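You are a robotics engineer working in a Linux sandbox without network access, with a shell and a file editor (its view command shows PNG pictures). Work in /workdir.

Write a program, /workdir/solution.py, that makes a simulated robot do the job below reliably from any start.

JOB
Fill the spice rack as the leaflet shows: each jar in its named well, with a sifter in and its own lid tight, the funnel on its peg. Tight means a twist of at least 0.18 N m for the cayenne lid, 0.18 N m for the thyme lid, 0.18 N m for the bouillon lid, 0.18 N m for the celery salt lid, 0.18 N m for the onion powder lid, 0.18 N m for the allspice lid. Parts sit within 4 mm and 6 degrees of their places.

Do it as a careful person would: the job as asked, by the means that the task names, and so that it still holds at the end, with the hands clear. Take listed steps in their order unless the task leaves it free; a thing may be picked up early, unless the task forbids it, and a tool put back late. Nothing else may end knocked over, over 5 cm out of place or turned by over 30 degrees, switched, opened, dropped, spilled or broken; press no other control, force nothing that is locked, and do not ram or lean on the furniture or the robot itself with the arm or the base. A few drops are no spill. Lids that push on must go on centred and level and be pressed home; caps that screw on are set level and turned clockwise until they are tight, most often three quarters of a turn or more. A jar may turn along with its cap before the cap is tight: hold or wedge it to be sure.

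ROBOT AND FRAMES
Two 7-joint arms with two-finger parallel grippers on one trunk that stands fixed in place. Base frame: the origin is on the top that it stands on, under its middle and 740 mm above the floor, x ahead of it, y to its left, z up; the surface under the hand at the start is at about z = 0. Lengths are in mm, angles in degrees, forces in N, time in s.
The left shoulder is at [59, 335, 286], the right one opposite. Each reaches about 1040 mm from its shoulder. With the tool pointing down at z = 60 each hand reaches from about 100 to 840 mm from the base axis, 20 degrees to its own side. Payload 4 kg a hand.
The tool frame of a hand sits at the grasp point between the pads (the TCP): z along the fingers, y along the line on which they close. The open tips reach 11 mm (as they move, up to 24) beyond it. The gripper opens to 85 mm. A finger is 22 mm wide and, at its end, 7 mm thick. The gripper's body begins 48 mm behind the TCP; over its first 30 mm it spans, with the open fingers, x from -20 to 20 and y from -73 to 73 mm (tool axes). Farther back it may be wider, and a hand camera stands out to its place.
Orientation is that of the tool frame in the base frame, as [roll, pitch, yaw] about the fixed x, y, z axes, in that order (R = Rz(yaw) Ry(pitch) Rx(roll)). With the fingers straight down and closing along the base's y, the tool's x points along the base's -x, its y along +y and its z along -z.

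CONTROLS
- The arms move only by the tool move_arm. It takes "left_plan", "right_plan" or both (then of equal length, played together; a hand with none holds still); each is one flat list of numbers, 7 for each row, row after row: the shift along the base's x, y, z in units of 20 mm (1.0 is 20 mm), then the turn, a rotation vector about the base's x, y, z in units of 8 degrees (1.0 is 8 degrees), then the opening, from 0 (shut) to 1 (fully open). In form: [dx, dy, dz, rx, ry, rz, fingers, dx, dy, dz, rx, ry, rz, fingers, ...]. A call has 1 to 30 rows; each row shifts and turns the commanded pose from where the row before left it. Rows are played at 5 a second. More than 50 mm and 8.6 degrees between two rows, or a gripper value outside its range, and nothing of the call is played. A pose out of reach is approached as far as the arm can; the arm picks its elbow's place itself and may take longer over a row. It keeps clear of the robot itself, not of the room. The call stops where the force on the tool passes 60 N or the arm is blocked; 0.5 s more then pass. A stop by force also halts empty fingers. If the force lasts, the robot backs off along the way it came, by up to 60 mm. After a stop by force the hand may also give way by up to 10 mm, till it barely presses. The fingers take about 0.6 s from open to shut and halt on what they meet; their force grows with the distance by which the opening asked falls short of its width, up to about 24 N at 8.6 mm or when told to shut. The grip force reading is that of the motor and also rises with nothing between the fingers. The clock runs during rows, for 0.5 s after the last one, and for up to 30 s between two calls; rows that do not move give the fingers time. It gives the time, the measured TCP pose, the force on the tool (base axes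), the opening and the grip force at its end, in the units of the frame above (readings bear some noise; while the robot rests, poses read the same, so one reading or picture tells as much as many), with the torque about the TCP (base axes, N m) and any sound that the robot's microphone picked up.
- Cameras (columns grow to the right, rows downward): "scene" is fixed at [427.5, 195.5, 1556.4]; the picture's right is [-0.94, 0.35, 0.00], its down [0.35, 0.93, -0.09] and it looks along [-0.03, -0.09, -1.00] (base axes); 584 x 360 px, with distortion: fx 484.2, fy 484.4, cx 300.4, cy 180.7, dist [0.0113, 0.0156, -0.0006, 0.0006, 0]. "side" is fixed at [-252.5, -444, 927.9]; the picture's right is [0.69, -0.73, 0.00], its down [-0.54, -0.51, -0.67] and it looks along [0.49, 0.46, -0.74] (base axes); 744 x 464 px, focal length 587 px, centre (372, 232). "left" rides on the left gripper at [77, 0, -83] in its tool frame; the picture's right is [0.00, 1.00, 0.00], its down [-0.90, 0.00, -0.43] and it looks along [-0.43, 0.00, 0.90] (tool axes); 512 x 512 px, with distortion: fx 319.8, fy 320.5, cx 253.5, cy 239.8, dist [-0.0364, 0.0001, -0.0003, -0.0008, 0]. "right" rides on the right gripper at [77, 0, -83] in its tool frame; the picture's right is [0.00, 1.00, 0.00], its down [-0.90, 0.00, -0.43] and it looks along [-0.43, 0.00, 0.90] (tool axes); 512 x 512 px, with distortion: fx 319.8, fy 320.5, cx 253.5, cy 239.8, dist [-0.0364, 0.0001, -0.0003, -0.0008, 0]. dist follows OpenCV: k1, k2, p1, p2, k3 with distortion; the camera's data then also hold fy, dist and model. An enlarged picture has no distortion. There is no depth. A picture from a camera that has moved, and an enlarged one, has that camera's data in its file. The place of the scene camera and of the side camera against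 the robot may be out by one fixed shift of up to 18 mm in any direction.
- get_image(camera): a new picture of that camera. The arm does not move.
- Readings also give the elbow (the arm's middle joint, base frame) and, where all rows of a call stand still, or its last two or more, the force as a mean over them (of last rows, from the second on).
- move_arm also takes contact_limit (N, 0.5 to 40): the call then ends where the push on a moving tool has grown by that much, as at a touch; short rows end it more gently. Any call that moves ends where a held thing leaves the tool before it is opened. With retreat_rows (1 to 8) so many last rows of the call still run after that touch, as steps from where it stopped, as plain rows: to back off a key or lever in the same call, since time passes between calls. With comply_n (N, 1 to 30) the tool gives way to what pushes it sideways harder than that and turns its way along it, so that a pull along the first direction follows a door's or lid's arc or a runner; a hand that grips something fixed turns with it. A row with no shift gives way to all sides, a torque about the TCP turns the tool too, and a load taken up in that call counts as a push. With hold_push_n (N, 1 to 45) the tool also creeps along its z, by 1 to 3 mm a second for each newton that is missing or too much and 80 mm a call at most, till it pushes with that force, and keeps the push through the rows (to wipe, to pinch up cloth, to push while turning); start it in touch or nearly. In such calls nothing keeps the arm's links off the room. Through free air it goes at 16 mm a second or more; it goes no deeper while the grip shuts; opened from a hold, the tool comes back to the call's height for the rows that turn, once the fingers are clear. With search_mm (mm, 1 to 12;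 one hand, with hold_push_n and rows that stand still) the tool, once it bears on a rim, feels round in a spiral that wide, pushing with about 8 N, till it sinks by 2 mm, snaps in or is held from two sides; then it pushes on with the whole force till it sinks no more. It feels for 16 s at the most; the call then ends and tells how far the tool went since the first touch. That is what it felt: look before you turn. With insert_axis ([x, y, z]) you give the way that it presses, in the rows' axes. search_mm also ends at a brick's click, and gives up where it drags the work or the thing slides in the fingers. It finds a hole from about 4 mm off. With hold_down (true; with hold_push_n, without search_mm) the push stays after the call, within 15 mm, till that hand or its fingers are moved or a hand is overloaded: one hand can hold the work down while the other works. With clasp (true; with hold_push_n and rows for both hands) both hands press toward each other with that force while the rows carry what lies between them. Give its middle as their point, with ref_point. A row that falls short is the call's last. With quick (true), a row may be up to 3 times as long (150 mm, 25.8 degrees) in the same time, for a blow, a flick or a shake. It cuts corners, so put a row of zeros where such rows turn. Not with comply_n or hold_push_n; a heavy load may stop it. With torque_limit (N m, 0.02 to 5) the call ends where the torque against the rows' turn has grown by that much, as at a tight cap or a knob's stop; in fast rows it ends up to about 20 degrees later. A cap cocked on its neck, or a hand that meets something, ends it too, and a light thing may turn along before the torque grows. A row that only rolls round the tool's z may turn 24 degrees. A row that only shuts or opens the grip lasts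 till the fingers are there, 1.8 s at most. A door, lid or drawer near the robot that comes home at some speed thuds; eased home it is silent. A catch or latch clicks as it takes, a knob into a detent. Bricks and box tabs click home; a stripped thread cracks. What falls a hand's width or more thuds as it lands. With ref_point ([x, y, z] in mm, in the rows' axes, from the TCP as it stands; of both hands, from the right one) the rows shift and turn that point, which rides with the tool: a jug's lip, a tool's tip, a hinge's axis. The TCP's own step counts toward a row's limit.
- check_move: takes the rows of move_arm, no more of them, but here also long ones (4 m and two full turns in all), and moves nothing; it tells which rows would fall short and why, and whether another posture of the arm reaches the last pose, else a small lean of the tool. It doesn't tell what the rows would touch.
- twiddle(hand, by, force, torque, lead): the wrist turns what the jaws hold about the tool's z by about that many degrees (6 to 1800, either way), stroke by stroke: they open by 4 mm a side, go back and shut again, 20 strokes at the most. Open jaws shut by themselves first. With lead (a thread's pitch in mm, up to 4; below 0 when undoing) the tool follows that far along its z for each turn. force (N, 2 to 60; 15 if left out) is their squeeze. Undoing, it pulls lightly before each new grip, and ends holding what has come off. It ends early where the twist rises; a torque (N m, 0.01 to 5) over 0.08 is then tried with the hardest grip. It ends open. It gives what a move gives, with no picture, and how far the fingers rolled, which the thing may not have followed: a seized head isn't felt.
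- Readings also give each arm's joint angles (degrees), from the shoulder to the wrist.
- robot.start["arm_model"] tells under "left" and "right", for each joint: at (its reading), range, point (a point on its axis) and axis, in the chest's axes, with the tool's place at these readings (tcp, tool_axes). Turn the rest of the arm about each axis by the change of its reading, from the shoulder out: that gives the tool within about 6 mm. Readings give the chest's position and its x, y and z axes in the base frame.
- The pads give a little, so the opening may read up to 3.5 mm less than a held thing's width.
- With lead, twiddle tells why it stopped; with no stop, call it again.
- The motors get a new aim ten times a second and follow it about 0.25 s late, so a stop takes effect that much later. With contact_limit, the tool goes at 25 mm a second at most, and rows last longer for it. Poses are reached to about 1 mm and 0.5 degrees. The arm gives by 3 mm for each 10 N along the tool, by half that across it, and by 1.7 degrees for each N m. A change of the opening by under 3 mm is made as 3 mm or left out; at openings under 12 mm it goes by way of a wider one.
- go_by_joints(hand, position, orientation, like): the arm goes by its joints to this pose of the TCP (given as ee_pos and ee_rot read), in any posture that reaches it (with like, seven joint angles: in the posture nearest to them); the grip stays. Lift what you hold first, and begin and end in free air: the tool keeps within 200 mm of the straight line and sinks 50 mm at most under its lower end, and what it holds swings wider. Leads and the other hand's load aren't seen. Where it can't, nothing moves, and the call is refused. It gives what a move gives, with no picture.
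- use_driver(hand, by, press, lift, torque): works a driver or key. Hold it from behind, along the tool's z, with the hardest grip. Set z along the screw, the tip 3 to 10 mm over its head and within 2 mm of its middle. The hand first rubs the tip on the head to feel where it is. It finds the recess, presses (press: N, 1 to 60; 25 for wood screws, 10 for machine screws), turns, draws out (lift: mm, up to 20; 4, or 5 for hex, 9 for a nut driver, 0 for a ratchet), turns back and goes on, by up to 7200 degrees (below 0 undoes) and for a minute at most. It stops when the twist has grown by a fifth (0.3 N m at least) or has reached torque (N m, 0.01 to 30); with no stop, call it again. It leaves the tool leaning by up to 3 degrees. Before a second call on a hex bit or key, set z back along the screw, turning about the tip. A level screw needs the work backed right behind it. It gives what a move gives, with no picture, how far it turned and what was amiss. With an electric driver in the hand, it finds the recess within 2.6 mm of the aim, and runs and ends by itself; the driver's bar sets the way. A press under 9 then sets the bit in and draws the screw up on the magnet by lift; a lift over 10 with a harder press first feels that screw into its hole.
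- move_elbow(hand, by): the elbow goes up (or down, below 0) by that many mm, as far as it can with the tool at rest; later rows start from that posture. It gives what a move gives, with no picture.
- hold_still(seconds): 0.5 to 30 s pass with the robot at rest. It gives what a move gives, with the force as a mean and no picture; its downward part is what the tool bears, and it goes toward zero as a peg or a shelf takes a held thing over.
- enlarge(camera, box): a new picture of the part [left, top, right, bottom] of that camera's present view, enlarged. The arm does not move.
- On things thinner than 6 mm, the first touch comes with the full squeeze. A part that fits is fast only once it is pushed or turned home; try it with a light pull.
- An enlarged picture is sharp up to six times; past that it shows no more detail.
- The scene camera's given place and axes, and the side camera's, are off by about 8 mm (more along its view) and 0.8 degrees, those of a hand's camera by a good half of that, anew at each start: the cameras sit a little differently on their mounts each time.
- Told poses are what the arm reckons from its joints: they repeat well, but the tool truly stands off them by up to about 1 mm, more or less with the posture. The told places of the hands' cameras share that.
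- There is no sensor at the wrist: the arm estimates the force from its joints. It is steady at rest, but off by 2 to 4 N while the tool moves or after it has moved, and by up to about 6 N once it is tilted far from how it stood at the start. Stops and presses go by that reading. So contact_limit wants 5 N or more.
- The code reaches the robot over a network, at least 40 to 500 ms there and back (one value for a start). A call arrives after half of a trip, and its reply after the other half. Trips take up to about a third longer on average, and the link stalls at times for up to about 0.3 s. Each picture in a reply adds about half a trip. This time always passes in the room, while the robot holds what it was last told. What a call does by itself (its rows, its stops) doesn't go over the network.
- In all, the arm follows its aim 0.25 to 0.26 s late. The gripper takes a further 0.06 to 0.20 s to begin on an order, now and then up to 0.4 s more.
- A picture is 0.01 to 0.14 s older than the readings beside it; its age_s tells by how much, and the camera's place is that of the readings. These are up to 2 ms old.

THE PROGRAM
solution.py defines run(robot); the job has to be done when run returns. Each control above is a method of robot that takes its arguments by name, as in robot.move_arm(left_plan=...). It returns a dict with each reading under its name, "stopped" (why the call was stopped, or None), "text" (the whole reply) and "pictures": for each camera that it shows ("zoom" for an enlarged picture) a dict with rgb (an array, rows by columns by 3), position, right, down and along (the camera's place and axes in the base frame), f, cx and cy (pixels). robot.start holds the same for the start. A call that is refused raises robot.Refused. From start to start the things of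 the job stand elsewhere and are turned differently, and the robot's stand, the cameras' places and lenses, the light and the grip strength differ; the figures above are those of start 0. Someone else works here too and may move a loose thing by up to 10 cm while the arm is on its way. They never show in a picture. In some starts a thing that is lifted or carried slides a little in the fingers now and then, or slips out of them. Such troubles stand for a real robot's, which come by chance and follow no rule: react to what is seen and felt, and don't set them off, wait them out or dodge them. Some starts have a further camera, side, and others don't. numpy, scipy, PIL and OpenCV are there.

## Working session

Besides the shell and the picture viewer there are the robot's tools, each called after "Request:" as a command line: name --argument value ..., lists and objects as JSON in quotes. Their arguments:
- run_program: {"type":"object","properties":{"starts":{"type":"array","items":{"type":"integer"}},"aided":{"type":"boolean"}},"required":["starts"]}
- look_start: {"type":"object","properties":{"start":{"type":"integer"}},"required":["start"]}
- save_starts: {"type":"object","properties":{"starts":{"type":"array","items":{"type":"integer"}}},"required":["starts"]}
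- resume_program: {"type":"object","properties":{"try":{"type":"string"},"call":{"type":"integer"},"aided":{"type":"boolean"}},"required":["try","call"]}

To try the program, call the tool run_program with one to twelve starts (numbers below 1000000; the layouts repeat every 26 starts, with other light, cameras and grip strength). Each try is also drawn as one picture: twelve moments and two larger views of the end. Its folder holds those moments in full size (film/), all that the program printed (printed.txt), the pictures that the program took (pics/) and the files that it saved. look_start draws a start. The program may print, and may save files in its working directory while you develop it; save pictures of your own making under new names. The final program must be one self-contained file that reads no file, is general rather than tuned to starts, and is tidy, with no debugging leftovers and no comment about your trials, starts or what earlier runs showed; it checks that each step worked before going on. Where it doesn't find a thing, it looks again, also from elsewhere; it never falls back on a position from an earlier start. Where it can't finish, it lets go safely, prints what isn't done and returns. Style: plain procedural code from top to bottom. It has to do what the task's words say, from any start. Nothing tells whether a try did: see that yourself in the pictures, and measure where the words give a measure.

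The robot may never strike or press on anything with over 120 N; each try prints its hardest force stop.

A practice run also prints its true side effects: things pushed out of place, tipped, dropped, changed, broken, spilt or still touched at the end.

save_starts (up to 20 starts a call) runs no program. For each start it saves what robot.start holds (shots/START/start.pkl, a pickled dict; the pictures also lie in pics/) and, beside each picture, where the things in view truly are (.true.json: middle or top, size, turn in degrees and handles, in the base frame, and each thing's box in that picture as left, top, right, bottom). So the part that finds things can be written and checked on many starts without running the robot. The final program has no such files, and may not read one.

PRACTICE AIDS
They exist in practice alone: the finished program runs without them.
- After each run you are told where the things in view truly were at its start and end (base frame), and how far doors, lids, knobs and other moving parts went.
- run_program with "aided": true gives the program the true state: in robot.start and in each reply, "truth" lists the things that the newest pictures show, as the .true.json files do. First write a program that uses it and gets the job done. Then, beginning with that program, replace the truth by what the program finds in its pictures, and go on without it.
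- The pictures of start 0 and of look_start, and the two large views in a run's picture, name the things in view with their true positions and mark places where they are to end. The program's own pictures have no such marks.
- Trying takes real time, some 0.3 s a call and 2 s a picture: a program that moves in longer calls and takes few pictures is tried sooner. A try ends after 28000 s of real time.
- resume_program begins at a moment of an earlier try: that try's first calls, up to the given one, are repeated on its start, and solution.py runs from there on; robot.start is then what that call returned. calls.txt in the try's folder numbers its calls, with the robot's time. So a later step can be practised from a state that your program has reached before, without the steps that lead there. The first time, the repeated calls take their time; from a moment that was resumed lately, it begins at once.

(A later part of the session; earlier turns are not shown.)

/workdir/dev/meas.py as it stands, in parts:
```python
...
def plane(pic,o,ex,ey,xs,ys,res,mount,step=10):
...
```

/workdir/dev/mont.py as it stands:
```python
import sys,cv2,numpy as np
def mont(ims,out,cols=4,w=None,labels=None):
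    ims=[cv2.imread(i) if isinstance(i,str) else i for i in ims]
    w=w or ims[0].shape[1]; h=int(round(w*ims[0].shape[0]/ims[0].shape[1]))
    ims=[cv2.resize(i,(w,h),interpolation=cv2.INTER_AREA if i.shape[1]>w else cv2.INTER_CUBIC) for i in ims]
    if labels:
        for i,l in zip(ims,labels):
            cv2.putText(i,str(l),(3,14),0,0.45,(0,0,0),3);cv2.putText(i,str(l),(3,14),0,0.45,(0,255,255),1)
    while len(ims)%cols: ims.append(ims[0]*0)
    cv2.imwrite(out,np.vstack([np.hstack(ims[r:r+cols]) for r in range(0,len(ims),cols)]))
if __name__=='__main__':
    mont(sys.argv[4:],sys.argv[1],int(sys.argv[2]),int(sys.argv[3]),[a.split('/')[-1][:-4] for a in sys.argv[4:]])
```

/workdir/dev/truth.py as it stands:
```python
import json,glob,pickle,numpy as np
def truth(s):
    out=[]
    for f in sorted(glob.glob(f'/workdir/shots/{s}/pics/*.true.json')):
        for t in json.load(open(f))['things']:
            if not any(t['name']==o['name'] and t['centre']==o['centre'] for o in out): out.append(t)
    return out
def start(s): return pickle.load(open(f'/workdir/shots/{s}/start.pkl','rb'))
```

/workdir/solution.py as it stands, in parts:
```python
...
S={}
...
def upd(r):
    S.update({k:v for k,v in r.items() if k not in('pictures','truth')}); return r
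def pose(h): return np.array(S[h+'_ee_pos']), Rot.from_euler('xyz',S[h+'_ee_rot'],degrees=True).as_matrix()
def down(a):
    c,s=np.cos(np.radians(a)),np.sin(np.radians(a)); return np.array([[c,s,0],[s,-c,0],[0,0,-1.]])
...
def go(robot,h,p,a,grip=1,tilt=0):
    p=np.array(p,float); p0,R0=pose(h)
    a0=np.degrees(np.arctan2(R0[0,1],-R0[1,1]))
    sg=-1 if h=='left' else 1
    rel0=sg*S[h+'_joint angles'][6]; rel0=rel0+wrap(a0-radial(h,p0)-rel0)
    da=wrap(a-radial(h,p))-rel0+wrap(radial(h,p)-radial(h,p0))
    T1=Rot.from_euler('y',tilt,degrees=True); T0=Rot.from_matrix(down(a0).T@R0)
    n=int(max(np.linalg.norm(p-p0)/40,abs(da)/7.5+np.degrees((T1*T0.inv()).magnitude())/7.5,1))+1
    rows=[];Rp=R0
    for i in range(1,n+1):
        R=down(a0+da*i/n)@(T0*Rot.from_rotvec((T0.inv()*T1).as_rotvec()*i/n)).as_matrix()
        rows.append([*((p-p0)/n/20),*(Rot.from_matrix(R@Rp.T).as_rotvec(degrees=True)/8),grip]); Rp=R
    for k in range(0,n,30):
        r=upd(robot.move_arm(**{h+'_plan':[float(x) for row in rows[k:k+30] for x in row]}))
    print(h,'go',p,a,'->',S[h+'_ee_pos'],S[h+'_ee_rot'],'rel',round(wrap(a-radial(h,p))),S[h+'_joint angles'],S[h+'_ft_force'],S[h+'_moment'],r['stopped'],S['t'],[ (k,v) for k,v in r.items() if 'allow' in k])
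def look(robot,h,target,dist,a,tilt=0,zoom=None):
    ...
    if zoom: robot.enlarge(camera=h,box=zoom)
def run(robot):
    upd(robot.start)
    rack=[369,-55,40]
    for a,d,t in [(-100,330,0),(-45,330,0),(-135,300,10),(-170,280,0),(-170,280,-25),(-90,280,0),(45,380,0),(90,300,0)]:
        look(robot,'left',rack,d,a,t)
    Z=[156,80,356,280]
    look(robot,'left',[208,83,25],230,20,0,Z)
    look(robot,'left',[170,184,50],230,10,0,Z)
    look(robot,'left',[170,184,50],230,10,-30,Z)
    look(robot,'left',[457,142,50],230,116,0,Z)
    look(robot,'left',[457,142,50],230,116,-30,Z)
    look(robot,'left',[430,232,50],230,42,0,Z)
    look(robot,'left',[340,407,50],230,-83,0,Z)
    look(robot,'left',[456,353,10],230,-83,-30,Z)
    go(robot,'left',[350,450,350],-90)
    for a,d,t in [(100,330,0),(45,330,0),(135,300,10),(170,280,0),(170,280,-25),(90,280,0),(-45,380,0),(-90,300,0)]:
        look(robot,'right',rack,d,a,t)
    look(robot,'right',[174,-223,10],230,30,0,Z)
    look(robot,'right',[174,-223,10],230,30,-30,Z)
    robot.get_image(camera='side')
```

View /workdir/v/a.png

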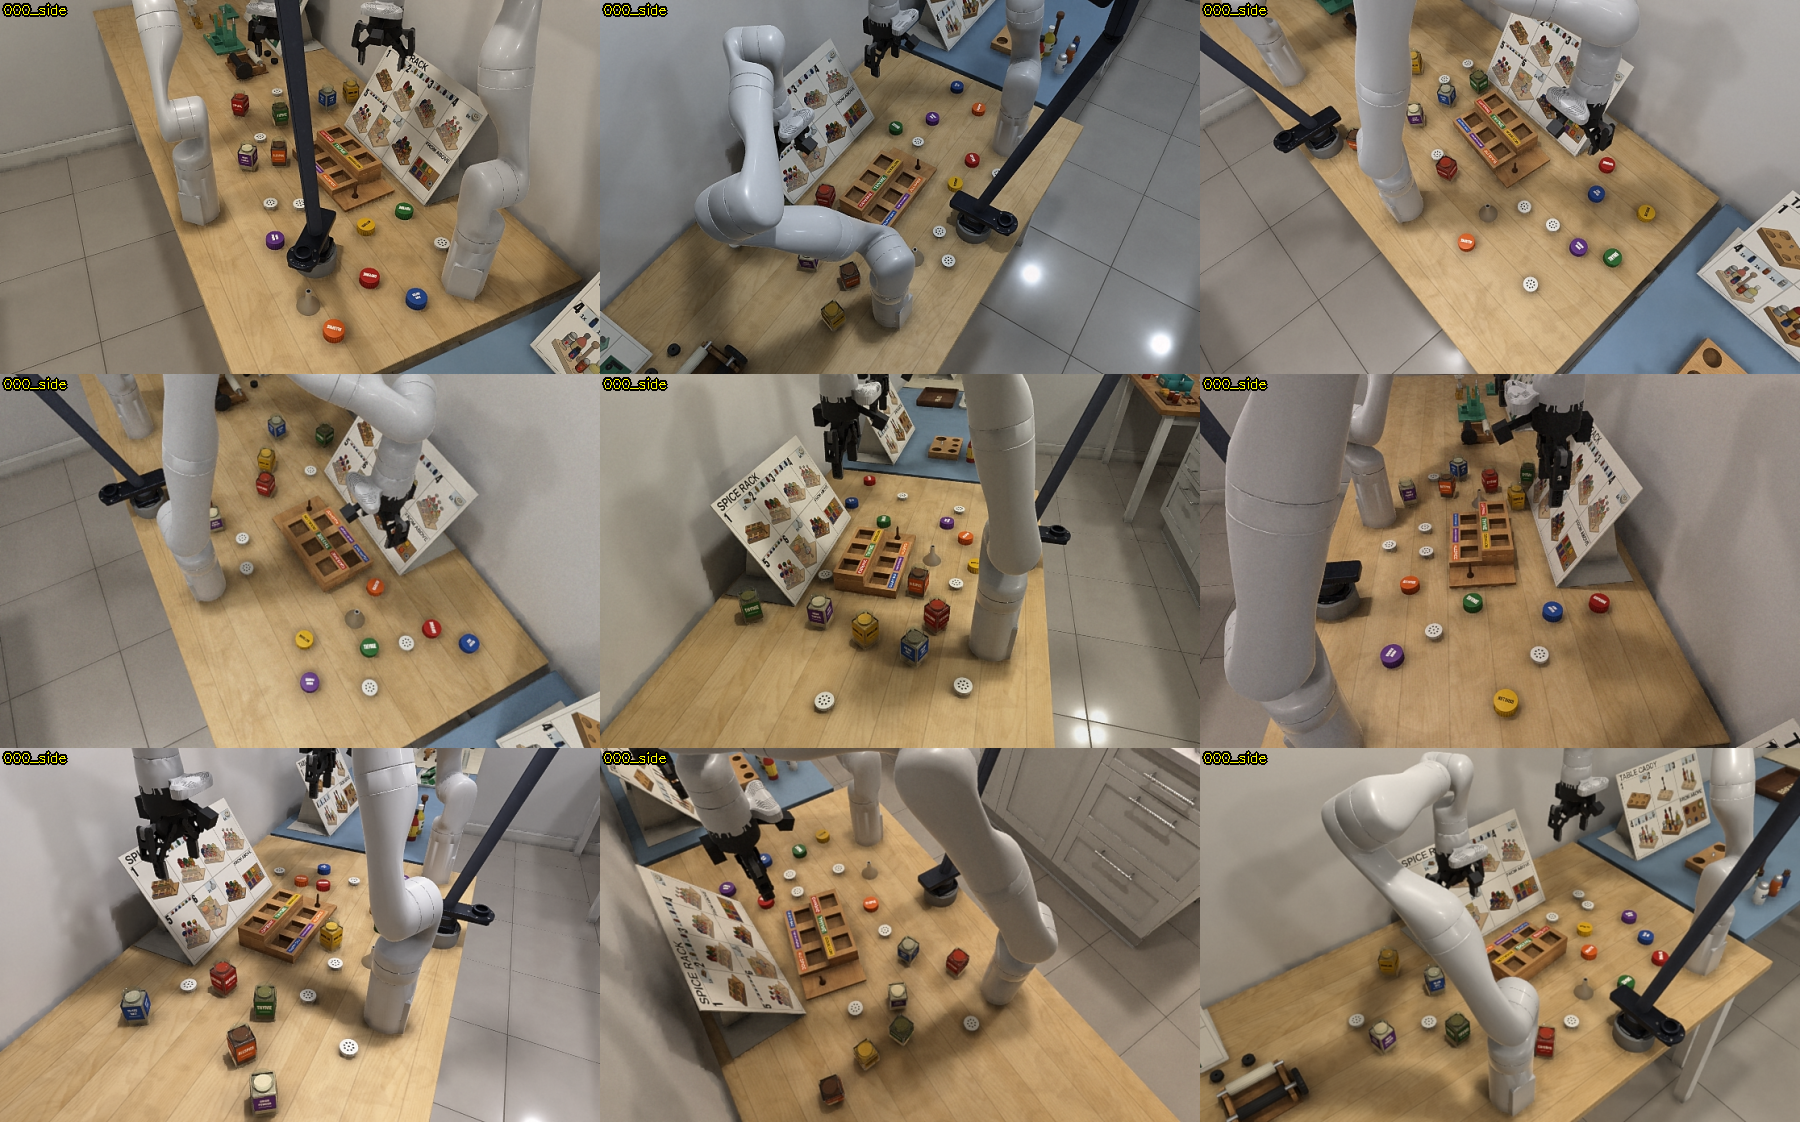

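```bash
cd /workdir/dev
python3 -c "
from meas import *
from truth import *
o=[]
for s in range(26):
    T=truth(s);r=[t for t in T if 'rack' in t['name']][0];pic=start(s)['pictures']['scene']
    im=plane(pic,[0,0,0],[0,-1,0],[1,0,0],(-700,900),(-300,900),4.5,None,step=200)
    o.append(im)
mont(o[:25],'../v/a.png',5,labels=range(26))
"
```

```text
(no output)
```

View /workdir/v/a.png

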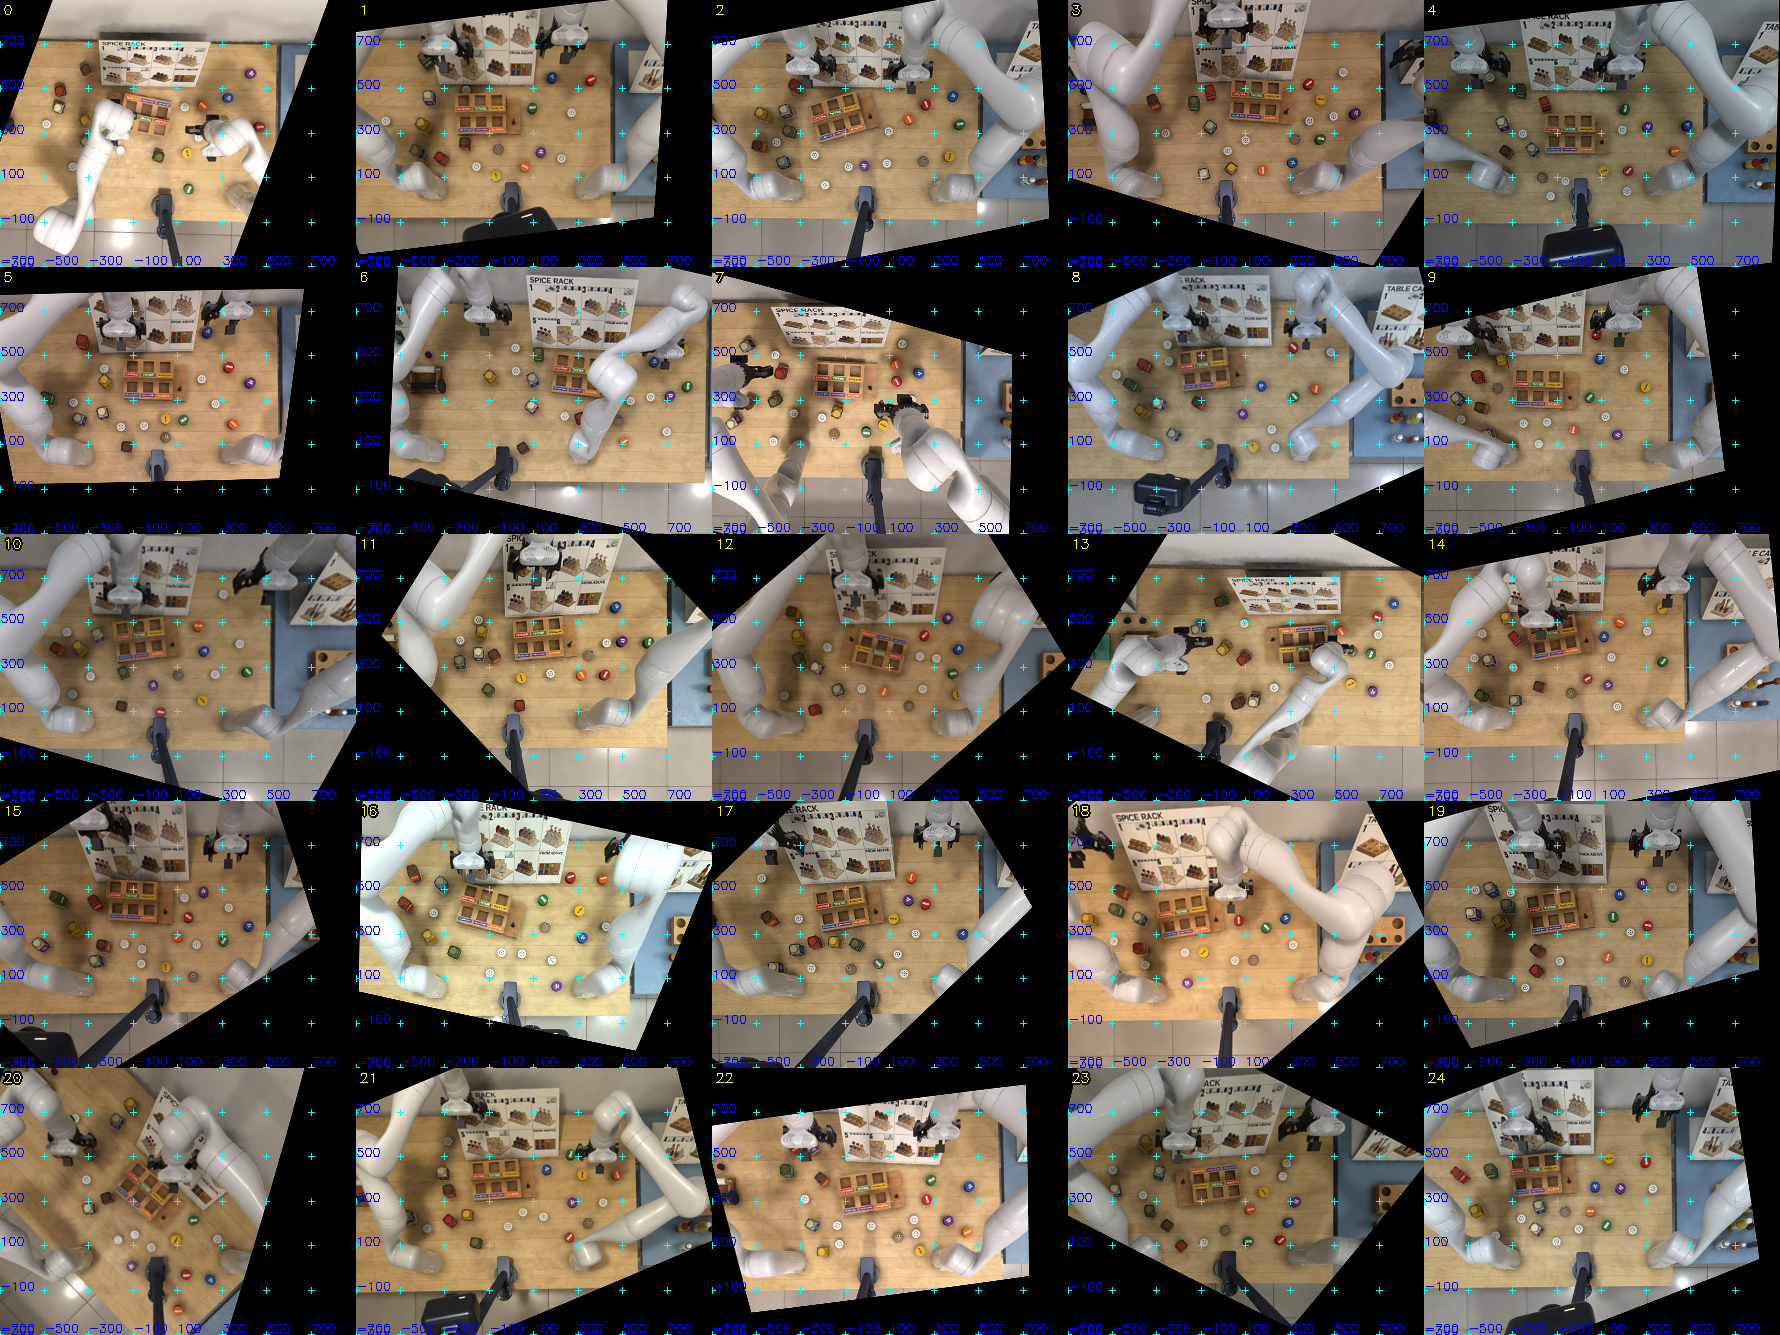

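Request:
save_starts --starts '[26,27,28,29,30,31,32,33,34,35,36,37,38,39,40,41,42,43,44,45]'

```text
shots/26: start.pkl, pics/000_scene.true.json, pics/000_right.true.json, pics/000_left.true.json, pics/000_side.true.json
shots/27: start.pkl, pics/000_scene.true.json, pics/000_right.true.json, pics/000_left.true.json, pics/000_side.true.json
shots/28: start.pkl, pics/000_scene.true.json, pics/000_right.true.json, pics/000_left.true.json, pics/000_side.true.json
shots/29: start.pkl, pics/000_scene.true.json, pics/000_right.true.json, pics/000_left.true.json, pics/000_side.true.json
shots/30: start.pkl, pics/000_scene.true.json, pics/000_right.true.json, pics/000_left.true.json, pics/000_side.true.json
shots/31: start.pkl, pics/000_scene.true.json, pics/000_right.true.json, pics/000_left.true.json, pics/000_side.true.json
shots/32: start.pkl, pics/000_scene.true.json, pics/000_right.true.json, pics/000_left.true.json, pics/000_side.true.json
shots/33: start.pkl, pics/000_scene.true.json, pics/000_right.true.json, pics/000_left.true.json, pics/000_side.true.json
shots/34: start.pkl, pics/000_scene.true.json, pics/000_right.true.json, pics/000_left.true.json, pics/000_side.true.json
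shots/35: start.pkl, pics/000_scene.true.json, pics/000_right.true.json, pics/000_left.true.json, pics/000_side.true.json
shots/36: start.pkl, pics/000_scene.true.json, pics/000_right.true.json, pics/000_left.true.json, pics/000_side.true.json
shots/37: start.pkl, pics/000_scene.true.json, pics/000_right.true.json, pics/000_left.true.json, pics/000_side.true.json
shots/38: start.pkl, pics/000_scene.true.json, pics/000_right.true.json, pics/000_left.true.json, pics/000_side.true.json
shots/39: start.pkl, pics/000_scene.true.json, pics/000_right.true.json, pics/000_left.true.json, pics/000_side.true.json
shots/40: start.pkl, pics/000_scene.true.json, pics/000_right.true.json, pics/000_left.true.json, pics/000_side.true.json
shots/41: start.pkl, pics/000_scene.true.json, pics/000_right.true.json, pics/000_left.true.json, pics/000_side.true.json
shots/42: start.pkl, pics/000_scene.true.json, pics/000_right.true.json, pics/000_left.true.json, pics/000_side.true.json
shots/43: start.pkl, pics/000_scene.true.json, pics/000_right.true.json, pics/000_left.true.json, pics/000_side.true.json
shots/44: start.pkl, pics/000_scene.true.json, pics/000_right.true.json, pics/000_left.true.json, pics/000_side.true.json
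shots/45: start.pkl, pics/000_scene.true.json, pics/000_right.true.json, pics/000_left.true.json, pics/000_side.true.json
```

Request:
save_starts --starts '[46,47,48,49,50,51,52,53,54,55,56,57,58,59,60,61,62,63,64,65]'

```text
shots/46: start.pkl, pics/000_scene.true.json, pics/000_right.true.json, pics/000_left.true.json, pics/000_side.true.json
shots/47: start.pkl, pics/000_scene.true.json, pics/000_right.true.json, pics/000_left.true.json, pics/000_side.true.json
shots/48: start.pkl, pics/000_scene.true.json, pics/000_right.true.json, pics/000_left.true.json, pics/000_side.true.json
shots/49: start.pkl, pics/000_scene.true.json, pics/000_right.true.json, pics/000_left.true.json, pics/000_side.true.json
shots/50: start.pkl, pics/000_scene.true.json, pics/000_right.true.json, pics/000_left.true.json, pics/000_side.true.json
shots/51: start.pkl, pics/000_scene.true.json, pics/000_right.true.json, pics/000_left.true.json, pics/000_side.true.json
shots/52: start.pkl, pics/000_scene.true.json, pics/000_right.true.json, pics/000_left.true.json, pics/000_side.true.json
shots/53: start.pkl, pics/000_scene.true.json, pics/000_right.true.json, pics/000_left.true.json, pics/000_side.true.json
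shots/54: start.pkl, pics/000_scene.true.json, pics/000_right.true.json, pics/000_left.true.json, pics/000_side.true.json
shots/55: start.pkl, pics/000_scene.true.json, pics/000_right.true.json, pics/000_left.true.json, pics/000_side.true.json
shots/56: start.pkl, pics/000_scene.true.json, pics/000_right.true.json, pics/000_left.true.json, pics/000_side.true.json
shots/57: start.pkl, pics/000_scene.true.json, pics/000_right.true.json, pics/000_left.true.json, pics/000_side.true.json
shots/58: start.pkl, pics/000_scene.true.json, pics/000_right.true.json, pics/000_left.true.json, pics/000_side.true.json
shots/59: start.pkl, pics/000_scene.true.json, pics/000_right.true.json, pics/000_left.true.json, pics/000_side.true.json
shots/60: start.pkl, pics/000_scene.true.json, pics/000_right.true.json, pics/000_left.true.json, pics/000_side.true.json
shots/61: start.pkl, pics/000_scene.true.json, pics/000_right.true.json, pics/000_left.true.json, pics/000_side.true.json
shots/62: start.pkl, pics/000_scene.true.json, pics/000_right.true.json, pics/000_left.true.json, pics/000_side.true.json
shots/63: start.pkl, pics/000_scene.true.json, pics/000_right.true.json, pics/000_left.true.json, pics/000_side.true.json
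shots/64: start.pkl, pics/000_scene.true.json, pics/000_right.true.json, pics/000_left.true.json, pics/000_side.true.json
shots/65: start.pkl, pics/000_scene.true.json, pics/000_right.true.json, pics/000_left.true.json, pics/000_side.true.json
```

```bash
cd /workdir
python3 dev/mont.py v/a.png 7 256 shots/{26,27,28,29,30,31,32,33,34,35,36,37,38,39,40,41,42,43,44,45,46,47,48,49,50,51,52,53,54,55,56,57,58,59,60}/pics/000_left.png; cd dev; python3 -c "
from truth import *
for s in (0,26,52,20,46,4,30,56):
    T=truth(s); st=start(s); print(s,list(st['pictures']),st['left_ee_pos'],[(t['centre'][:2],t['yaw']) for t in T if t['name'] in('spice rack','thyme jar','spice funnel')],st['pictures']['left']['f'],st['pictures']['left']['dist'] if 'dist' in st['pictures']['left'] else None,st['pictures']['left']['rgb'].shape)
print([ (start(s)['pictures']['left']['f'],start(s)['pictures']['right']['f']) for s in range(0,66,3)])
"
```

```text
0 ['scene', 'right', 'left', 'side'] [406.7, 214.0, 358.0] [([408.0, 118.0], 80.0), ([224.0, 28.0], 74.0), ([384.0, -267.0], 142.0)] 319.8 [-0.0364  0.0001 -0.0003 -0.0008  0.    ] (512, 512, 3)
26 ['scene', 'right', 'left', 'side'] [425.3, 174.4, 348.2] [([408.0, 118.0], 80.0), ([224.0, 28.0], 74.0), ([384.0, -266.0], 142.0)] 319.8 [-0.0364  0.0001 -0.0003 -0.0008  0.    ] (512, 512, 3)
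52 ['scene', 'right', 'left', 'side'] [508.1, 310.6, 261.3] [([408.0, 118.0], 80.0), ([224.0, 28.0], 74.0), ([384.0, -266.0], 142.0)] 319.8 [-0.0364  0.0001 -0.0003 -0.0008  0.    ] (512, 512, 3)
20 ['scene', 'right', 'left', 'side'] [463.2, 284.5, 261.1] [([333.0, 37.0], -130.0), ([512.0, 294.0], 36.0), ([-122.0, -28.0], 104.0)] 319.8 [-0.0364  0.0001 -0.0003 -0.0008  0.    ] (512, 512, 3)
46 ['scene', 'right', 'left', 'side'] [513.2, 360.2, 301.1] [([333.0, 37.0], -130.0), ([512.0, 294.0], 36.0), ([-122.0, -28.0], 104.0)] 319.8 [-0.0364  0.0001 -0.0003 -0.0008  0.    ] (512, 512, 3)
4 ['scene', 'right', 'left', 'side'] [360.3, 286.5, 363.0] [([273.0, 15.0], -90.0), ([457.0, 262.0], -4.0), ([89.0, 171.0], -86.0)] 319.8 [-0.0364  0.0001 -0.0003 -0.0008  0.    ] (512, 512, 3)
30 ['scene', 'right', 'left', 'side'] [446.8, 309.2, 255.6] [([273.0, 15.0], -90.0), ([457.0, 262.0], -4.0), ([89.0, 171.0], -86.0)] 319.8 [-0.0364  0.0001 -0.0003 -0.0008  0.    ] (512, 512, 3)
56 ['scene', 'right', 'left', 'side'] [407.6, 212.3, 357.9] [([273.0, 15.0], -90.0), ([457.0, 262.0], -4.0), ([89.0, 171.0], -86.0)] 319.8 [-0.0364  0.0001 -0.0003 -0.0008  0.    ] (512, 512, 3)
[(319.8, 319.8), (319.8, 319.8), (319.8, 319.8), (319.8, 319.8), (319.8, 319.8), (319.8, 319.8), (319.8, 319.8), (319.8, 319.8), (319.8, 319.8), (319.8, 319.8), (319.8, 319.8), (319.8, 319.8), (319.8, 319.8), (319.8, 319.8), (319.8, 319.8), (319.8, 319.8), (319.8, 319.8), (319.8, 319.8), (319.8, 319.8), (319.8, 319.8), (319.8, 319.8), (319.8, 319.8)]
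```

View /workdir/v/a.png

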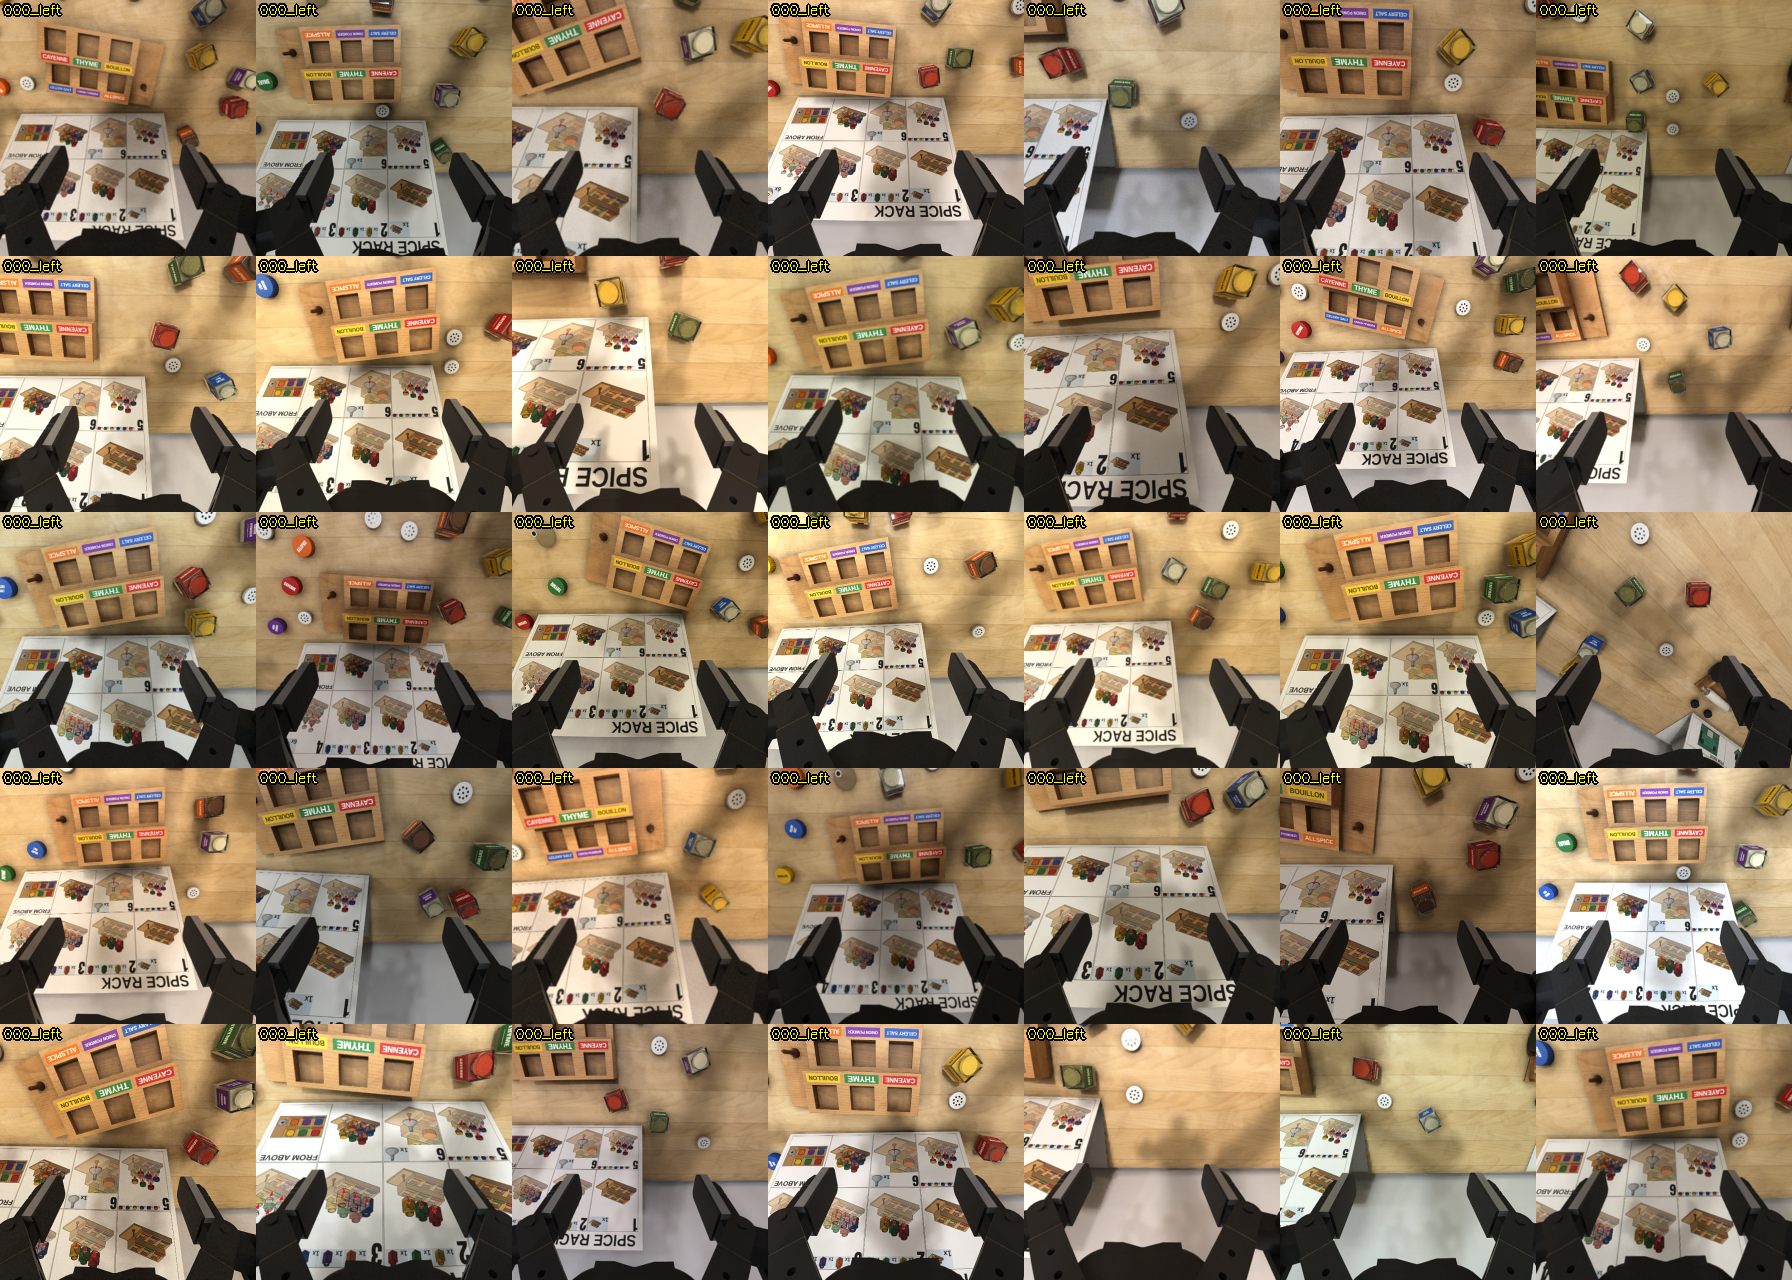

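```bash
cd /workdir; cp solution.py dev/explore1.py; python3 - <<'E'
s=open('dev/explore1.py').read()
s=s[:s.index('def run(')]
s=s.replace(""",S['t'],[ (k,v) for k,v in r.items() if 'allow' in k])""",",S['t'])")
s+='''
def st(robot,h,rows,**k):
    r=upd(robot.move_arm(**{h+'_plan':[float(x) for row in rows for x in row]},**k))
    print('  ',len(rows),rows[0],k,S['t'],S[h+'_ee_pos'],S[h+'_ee_rot'],S[h+'_ft_force'],S[h+'_moment'],S[h+'_grip_width'],S[h+'_grip_force'],r['stopped']); return r
def chk(robot,h,goals):
    p0,R0=pose(h);rows=[]
    for p,a,t in goals:
        p=np.array(p,float);R=down(a)@Rot.from_euler('y',t,degrees=True).as_matrix()
        rows+=[*((p-p0)/20),*(Rot.from_matrix(R@R0.T).as_rotvec(degrees=True)/8),1];p0,R0=p,R
    r=robot.check_move(**{h+'_plan':[float(x) for x in rows]}); print('check',h,goals,{k:v for k,v in r.items() if k not in('truth','pictures','stopped')})
def run(robot):
    upd(robot.start);h='left'
    go(robot,h,[330,100,250],-90)
    st(robot,h,[[0,0,0,0,0,0,1]])
    st(robot,h,[[0,0,0,0,0,0,1]]*3)
    for d in (.015,.015,.015,-.015,-.015,-.015,-.05,.05): st(robot,h,[[d,0,0,0,0,0,1]])
    for d in (.025,.025,-.025,-.025): st(robot,h,[[0,d,0,0,0,0,1]])
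    for d in (.04,.04,-.04,-.04): st(robot,h,[[0,0,0,0,0,d,1]])
    st(robot,h,[[0,0,-1,0,0,0,1]]*3)
    st(robot,h,[[0,0,1,0,0,0,1]]*3)
    r=st(robot,h,[[0,0,-.25,0,0,0,1]]*8,contact_limit=6);print(r['text'][-400:])
    st(robot,h,[[0,0,.25,0,0,0,1]]*8)
    st(robot,h,[[0,0,0,0,0,0,.5]])
    robot.get_image(camera=h)
    st(robot,h,[[0,0,0,0,0,0,0]])
    robot.get_image(camera=h)
    st(robot,h,[[0,0,0,0,0,0,1]])
    chk(robot,h,[([200,300,250],-90,0),([160,330,70],-90,0)])
    chk(robot,h,[([200,300,250],0,0),([160,330,70],0,-30)])
    chk(robot,h,[([100,100,250],-90,0),([0,0,70],-90,0)])
    chk(robot,h,[([600,-300,250],-90,0),([700,-300,70],-90,0)])
    chk(robot,h,[([330,100,250],180,0),([330,100,250],90,0)])
    chk(robot,h,[([500,-200,280],-90,0)])
    go(robot,'right',[250,-150,300],60)
    for a,t in ((90,0),(180,0),(135,0),(-90,0),(90,20),(90,35),(-90,-20),(-90,-35),(135,25),(45,25),(180,-25)):
        chk(robot,'right',[([50,-170,300],120,0),([-120,-150,250],a,t),([-122,-28,45],a,t)])
    print(robot.move_elbow(hand='left',by=100)['text'][:600])
'''
open('solution.py','w').write(s)
E
```

```text
(no output)
```

Request:
run_program --starts '[20]'

```text
start 20: the program ran to its end; ended at 38 s after 47 calls; force stops 0; side effects: none; picture: runs/007_start20/film.png
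truly, at the start (base frame, mm): spice rack middle [333.0, 37.0, 31.0], turned -130.0 degrees; cayenne jar middle [517.0, 435.0, 41.0], turned 91.0 degrees; jar sifter middle [673.0, 372.0, 8.0], turned -135.0 degrees; thyme jar middle [512.0, 294.0, 41.0], turned 36.0 degrees; jar sifter middle [140.0, 171.0, 8.0], turned 173.0 degrees; bouillon jar middle [719.0, 124.0, 41.0], turned -144.0 degrees; jar sifter middle [403.0, 316.0, 8.0], turned -19.0 degrees; celery salt jar middle [651.0, 183.0, 41.0], turned -34.0 degrees; jar sifter middle [164.0, 98.0, 8.0], turned -58.0 degrees; onion powder jar middle [271.0, 295.0, 41.0], turned -85.0 degrees; jar sifter middle [150.0, -269.0, 8.0], turned 19.0 degrees; allspice jar middle [318.0, 219.0, 41.0], turned -161.0 degrees; jar sifter middle [109.0, 23.0, 8.0], turned -176.0 degrees; spice funnel middle [-122.0, -28.0, 25.0], turned 104.0 degrees; cayenne lid middle [-11.0, -133.0, 11.0], turned 96.0 degrees; thyme lid middle [232.0, -161.0, 11.0], turned 96.0 degrees
truly, at the end (base frame, mm): spice rack middle [333.0, 37.0, 31.0], turned -130.0 degrees; cayenne jar middle [517.0, 435.0, 41.0], turned 91.0 degrees; jar sifter middle [673.0, 372.0, 8.0], turned -135.0 degrees; thyme jar middle [512.0, 294.0, 41.0], turned 36.0 degrees; jar sifter middle [140.0, 171.0, 8.0], turned 173.0 degrees; bouillon jar middle [719.0, 124.0, 41.0], turned -144.0 degrees; jar sifter middle [403.0, 316.0, 8.0], turned -19.0 degrees; celery salt jar middle [651.0, 183.0, 41.0], turned -34.0 degrees; jar sifter middle [164.0, 98.0, 8.0], turned -58.0 degrees; onion powder jar middle [271.0, 295.0, 41.0], turned -85.0 degrees; jar sifter middle [150.0, -269.0, 8.0], turned 19.0 degrees; allspice jar middle [318.0, 219.0,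 41.0], turned -161.0 degrees; jar sifter middle [109.0, 23.0, 8.0], turned -176.0 degrees; spice funnel middle [-122.0, -28.0, 25.0], turned 104.0 degrees; cayenne lid middle [-11.0, -133.0, 11.0], turned 96.0 degrees; thyme lid middle [232.0, -161.0, 11.0], turned 96.0 degrees
oulder); short by 144.0 mm and 0.0 degrees; no clear posture reaches the last pose from here; it does with the tool turned by [11.0, -9.0, -6.0] degrees about the base axes)'}
check right [([50, -170, 300], 120, 0), ([-120, -150, 250], -90, -20), ([-122, -28, 45], -90, -20)] {'text': 'every row is in reach', 'every row is in reach': ''}
check right [([50, -170, 300], 120, 0), ([-120, -150, 250], -90, -35), ([-122, -28, 45], -90, -35)] {'text': 'right hand would fall short: row 3 (row 3: joint 4 at its end (1 is at the shoulder); short by 151.0 mm and 0.0 degrees; no clear posture reaches the last pose from here; it does with the tool turned by [0.0, -12.0, -9.0] degrees about the base axes)', 'right hand would fall short': 'row 3 (row 3: joint 4 at its end (1 is at the shoulder); short by 151.0 mm and 0.0 degrees; no clear posture reaches the last pose from here; it does with the tool turned by [0.0, -12.0, -9.0] degrees about the base axes)'}
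check right [([50, -170, 300], 120, 0), ([-120, -150, 250], 135, 25), ([-122, -28, 45], 135, 25)] {'text': 'right hand would fall short: row 3 (row 3: joint 4 at its end (1 is at the shoulder); short by 156.0 mm and 0.0 degrees; no clear posture reaches the last pose from here; it does with the tool turned by [-1.0, -14.0, -5.0] degrees about the base axes)', 'right hand would fall short': 'row 3 (row 3: joint 4 at its end (1 is at the shoulder); short by 156.0 mm and 0.0 degrees; no clear posture reaches the last pose from here; it does with the tool turned by [-1.0, -14.0, -5.0] degrees about the base axes)'}
check right [([50, -170, 300], 120, 0), ([-120, -150, 250], 45, 25), ([-122, -28, 45], 45, 25)] {'text': 'every row is in reach', 'every row is in reach': ''}
check right [([50, -170, 300], 120, 0), ([-120, -150, 250], 180, -25), ([-122, -28, 45], 180, -25)] {'text': 'every row is in reach', 'every row is in reach': ''}
t: 37.8
left_ee_pos: [330.1, 99.8, 249.5]
left_ee_rot: [-179.9, -0.1, -89.9]
left_ft_force: [0.3, 1.7, 0.0]
left_moment: [-0.23, 0.19, 0.04]
left_grip_width: 85.2
left_grip_force: 0.1
left_joint angles: [7.1, 13.9, -40.5, 105.6, 10.0, 64.0, 38.7]
left_elbow: [156.9, 325.1, 695.0]
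left hand out of reach, approached as far as the arm can: row 1
right_ee_pos: [244.9, -151.9, 280.7]
right_ee_rot: [-175.2, -0.7, 60.2]
right_ft_force: [1.0, 2.3, -1.9]
right_moment: [-0.39, 0.15, -0.05]
right_grip_width: 85.2
right_grip_force: 0.0
right_joint angles: [39.8, -4.2, 1.6, 115.9, -4.9, 69.4, 23.9]
right_e
```

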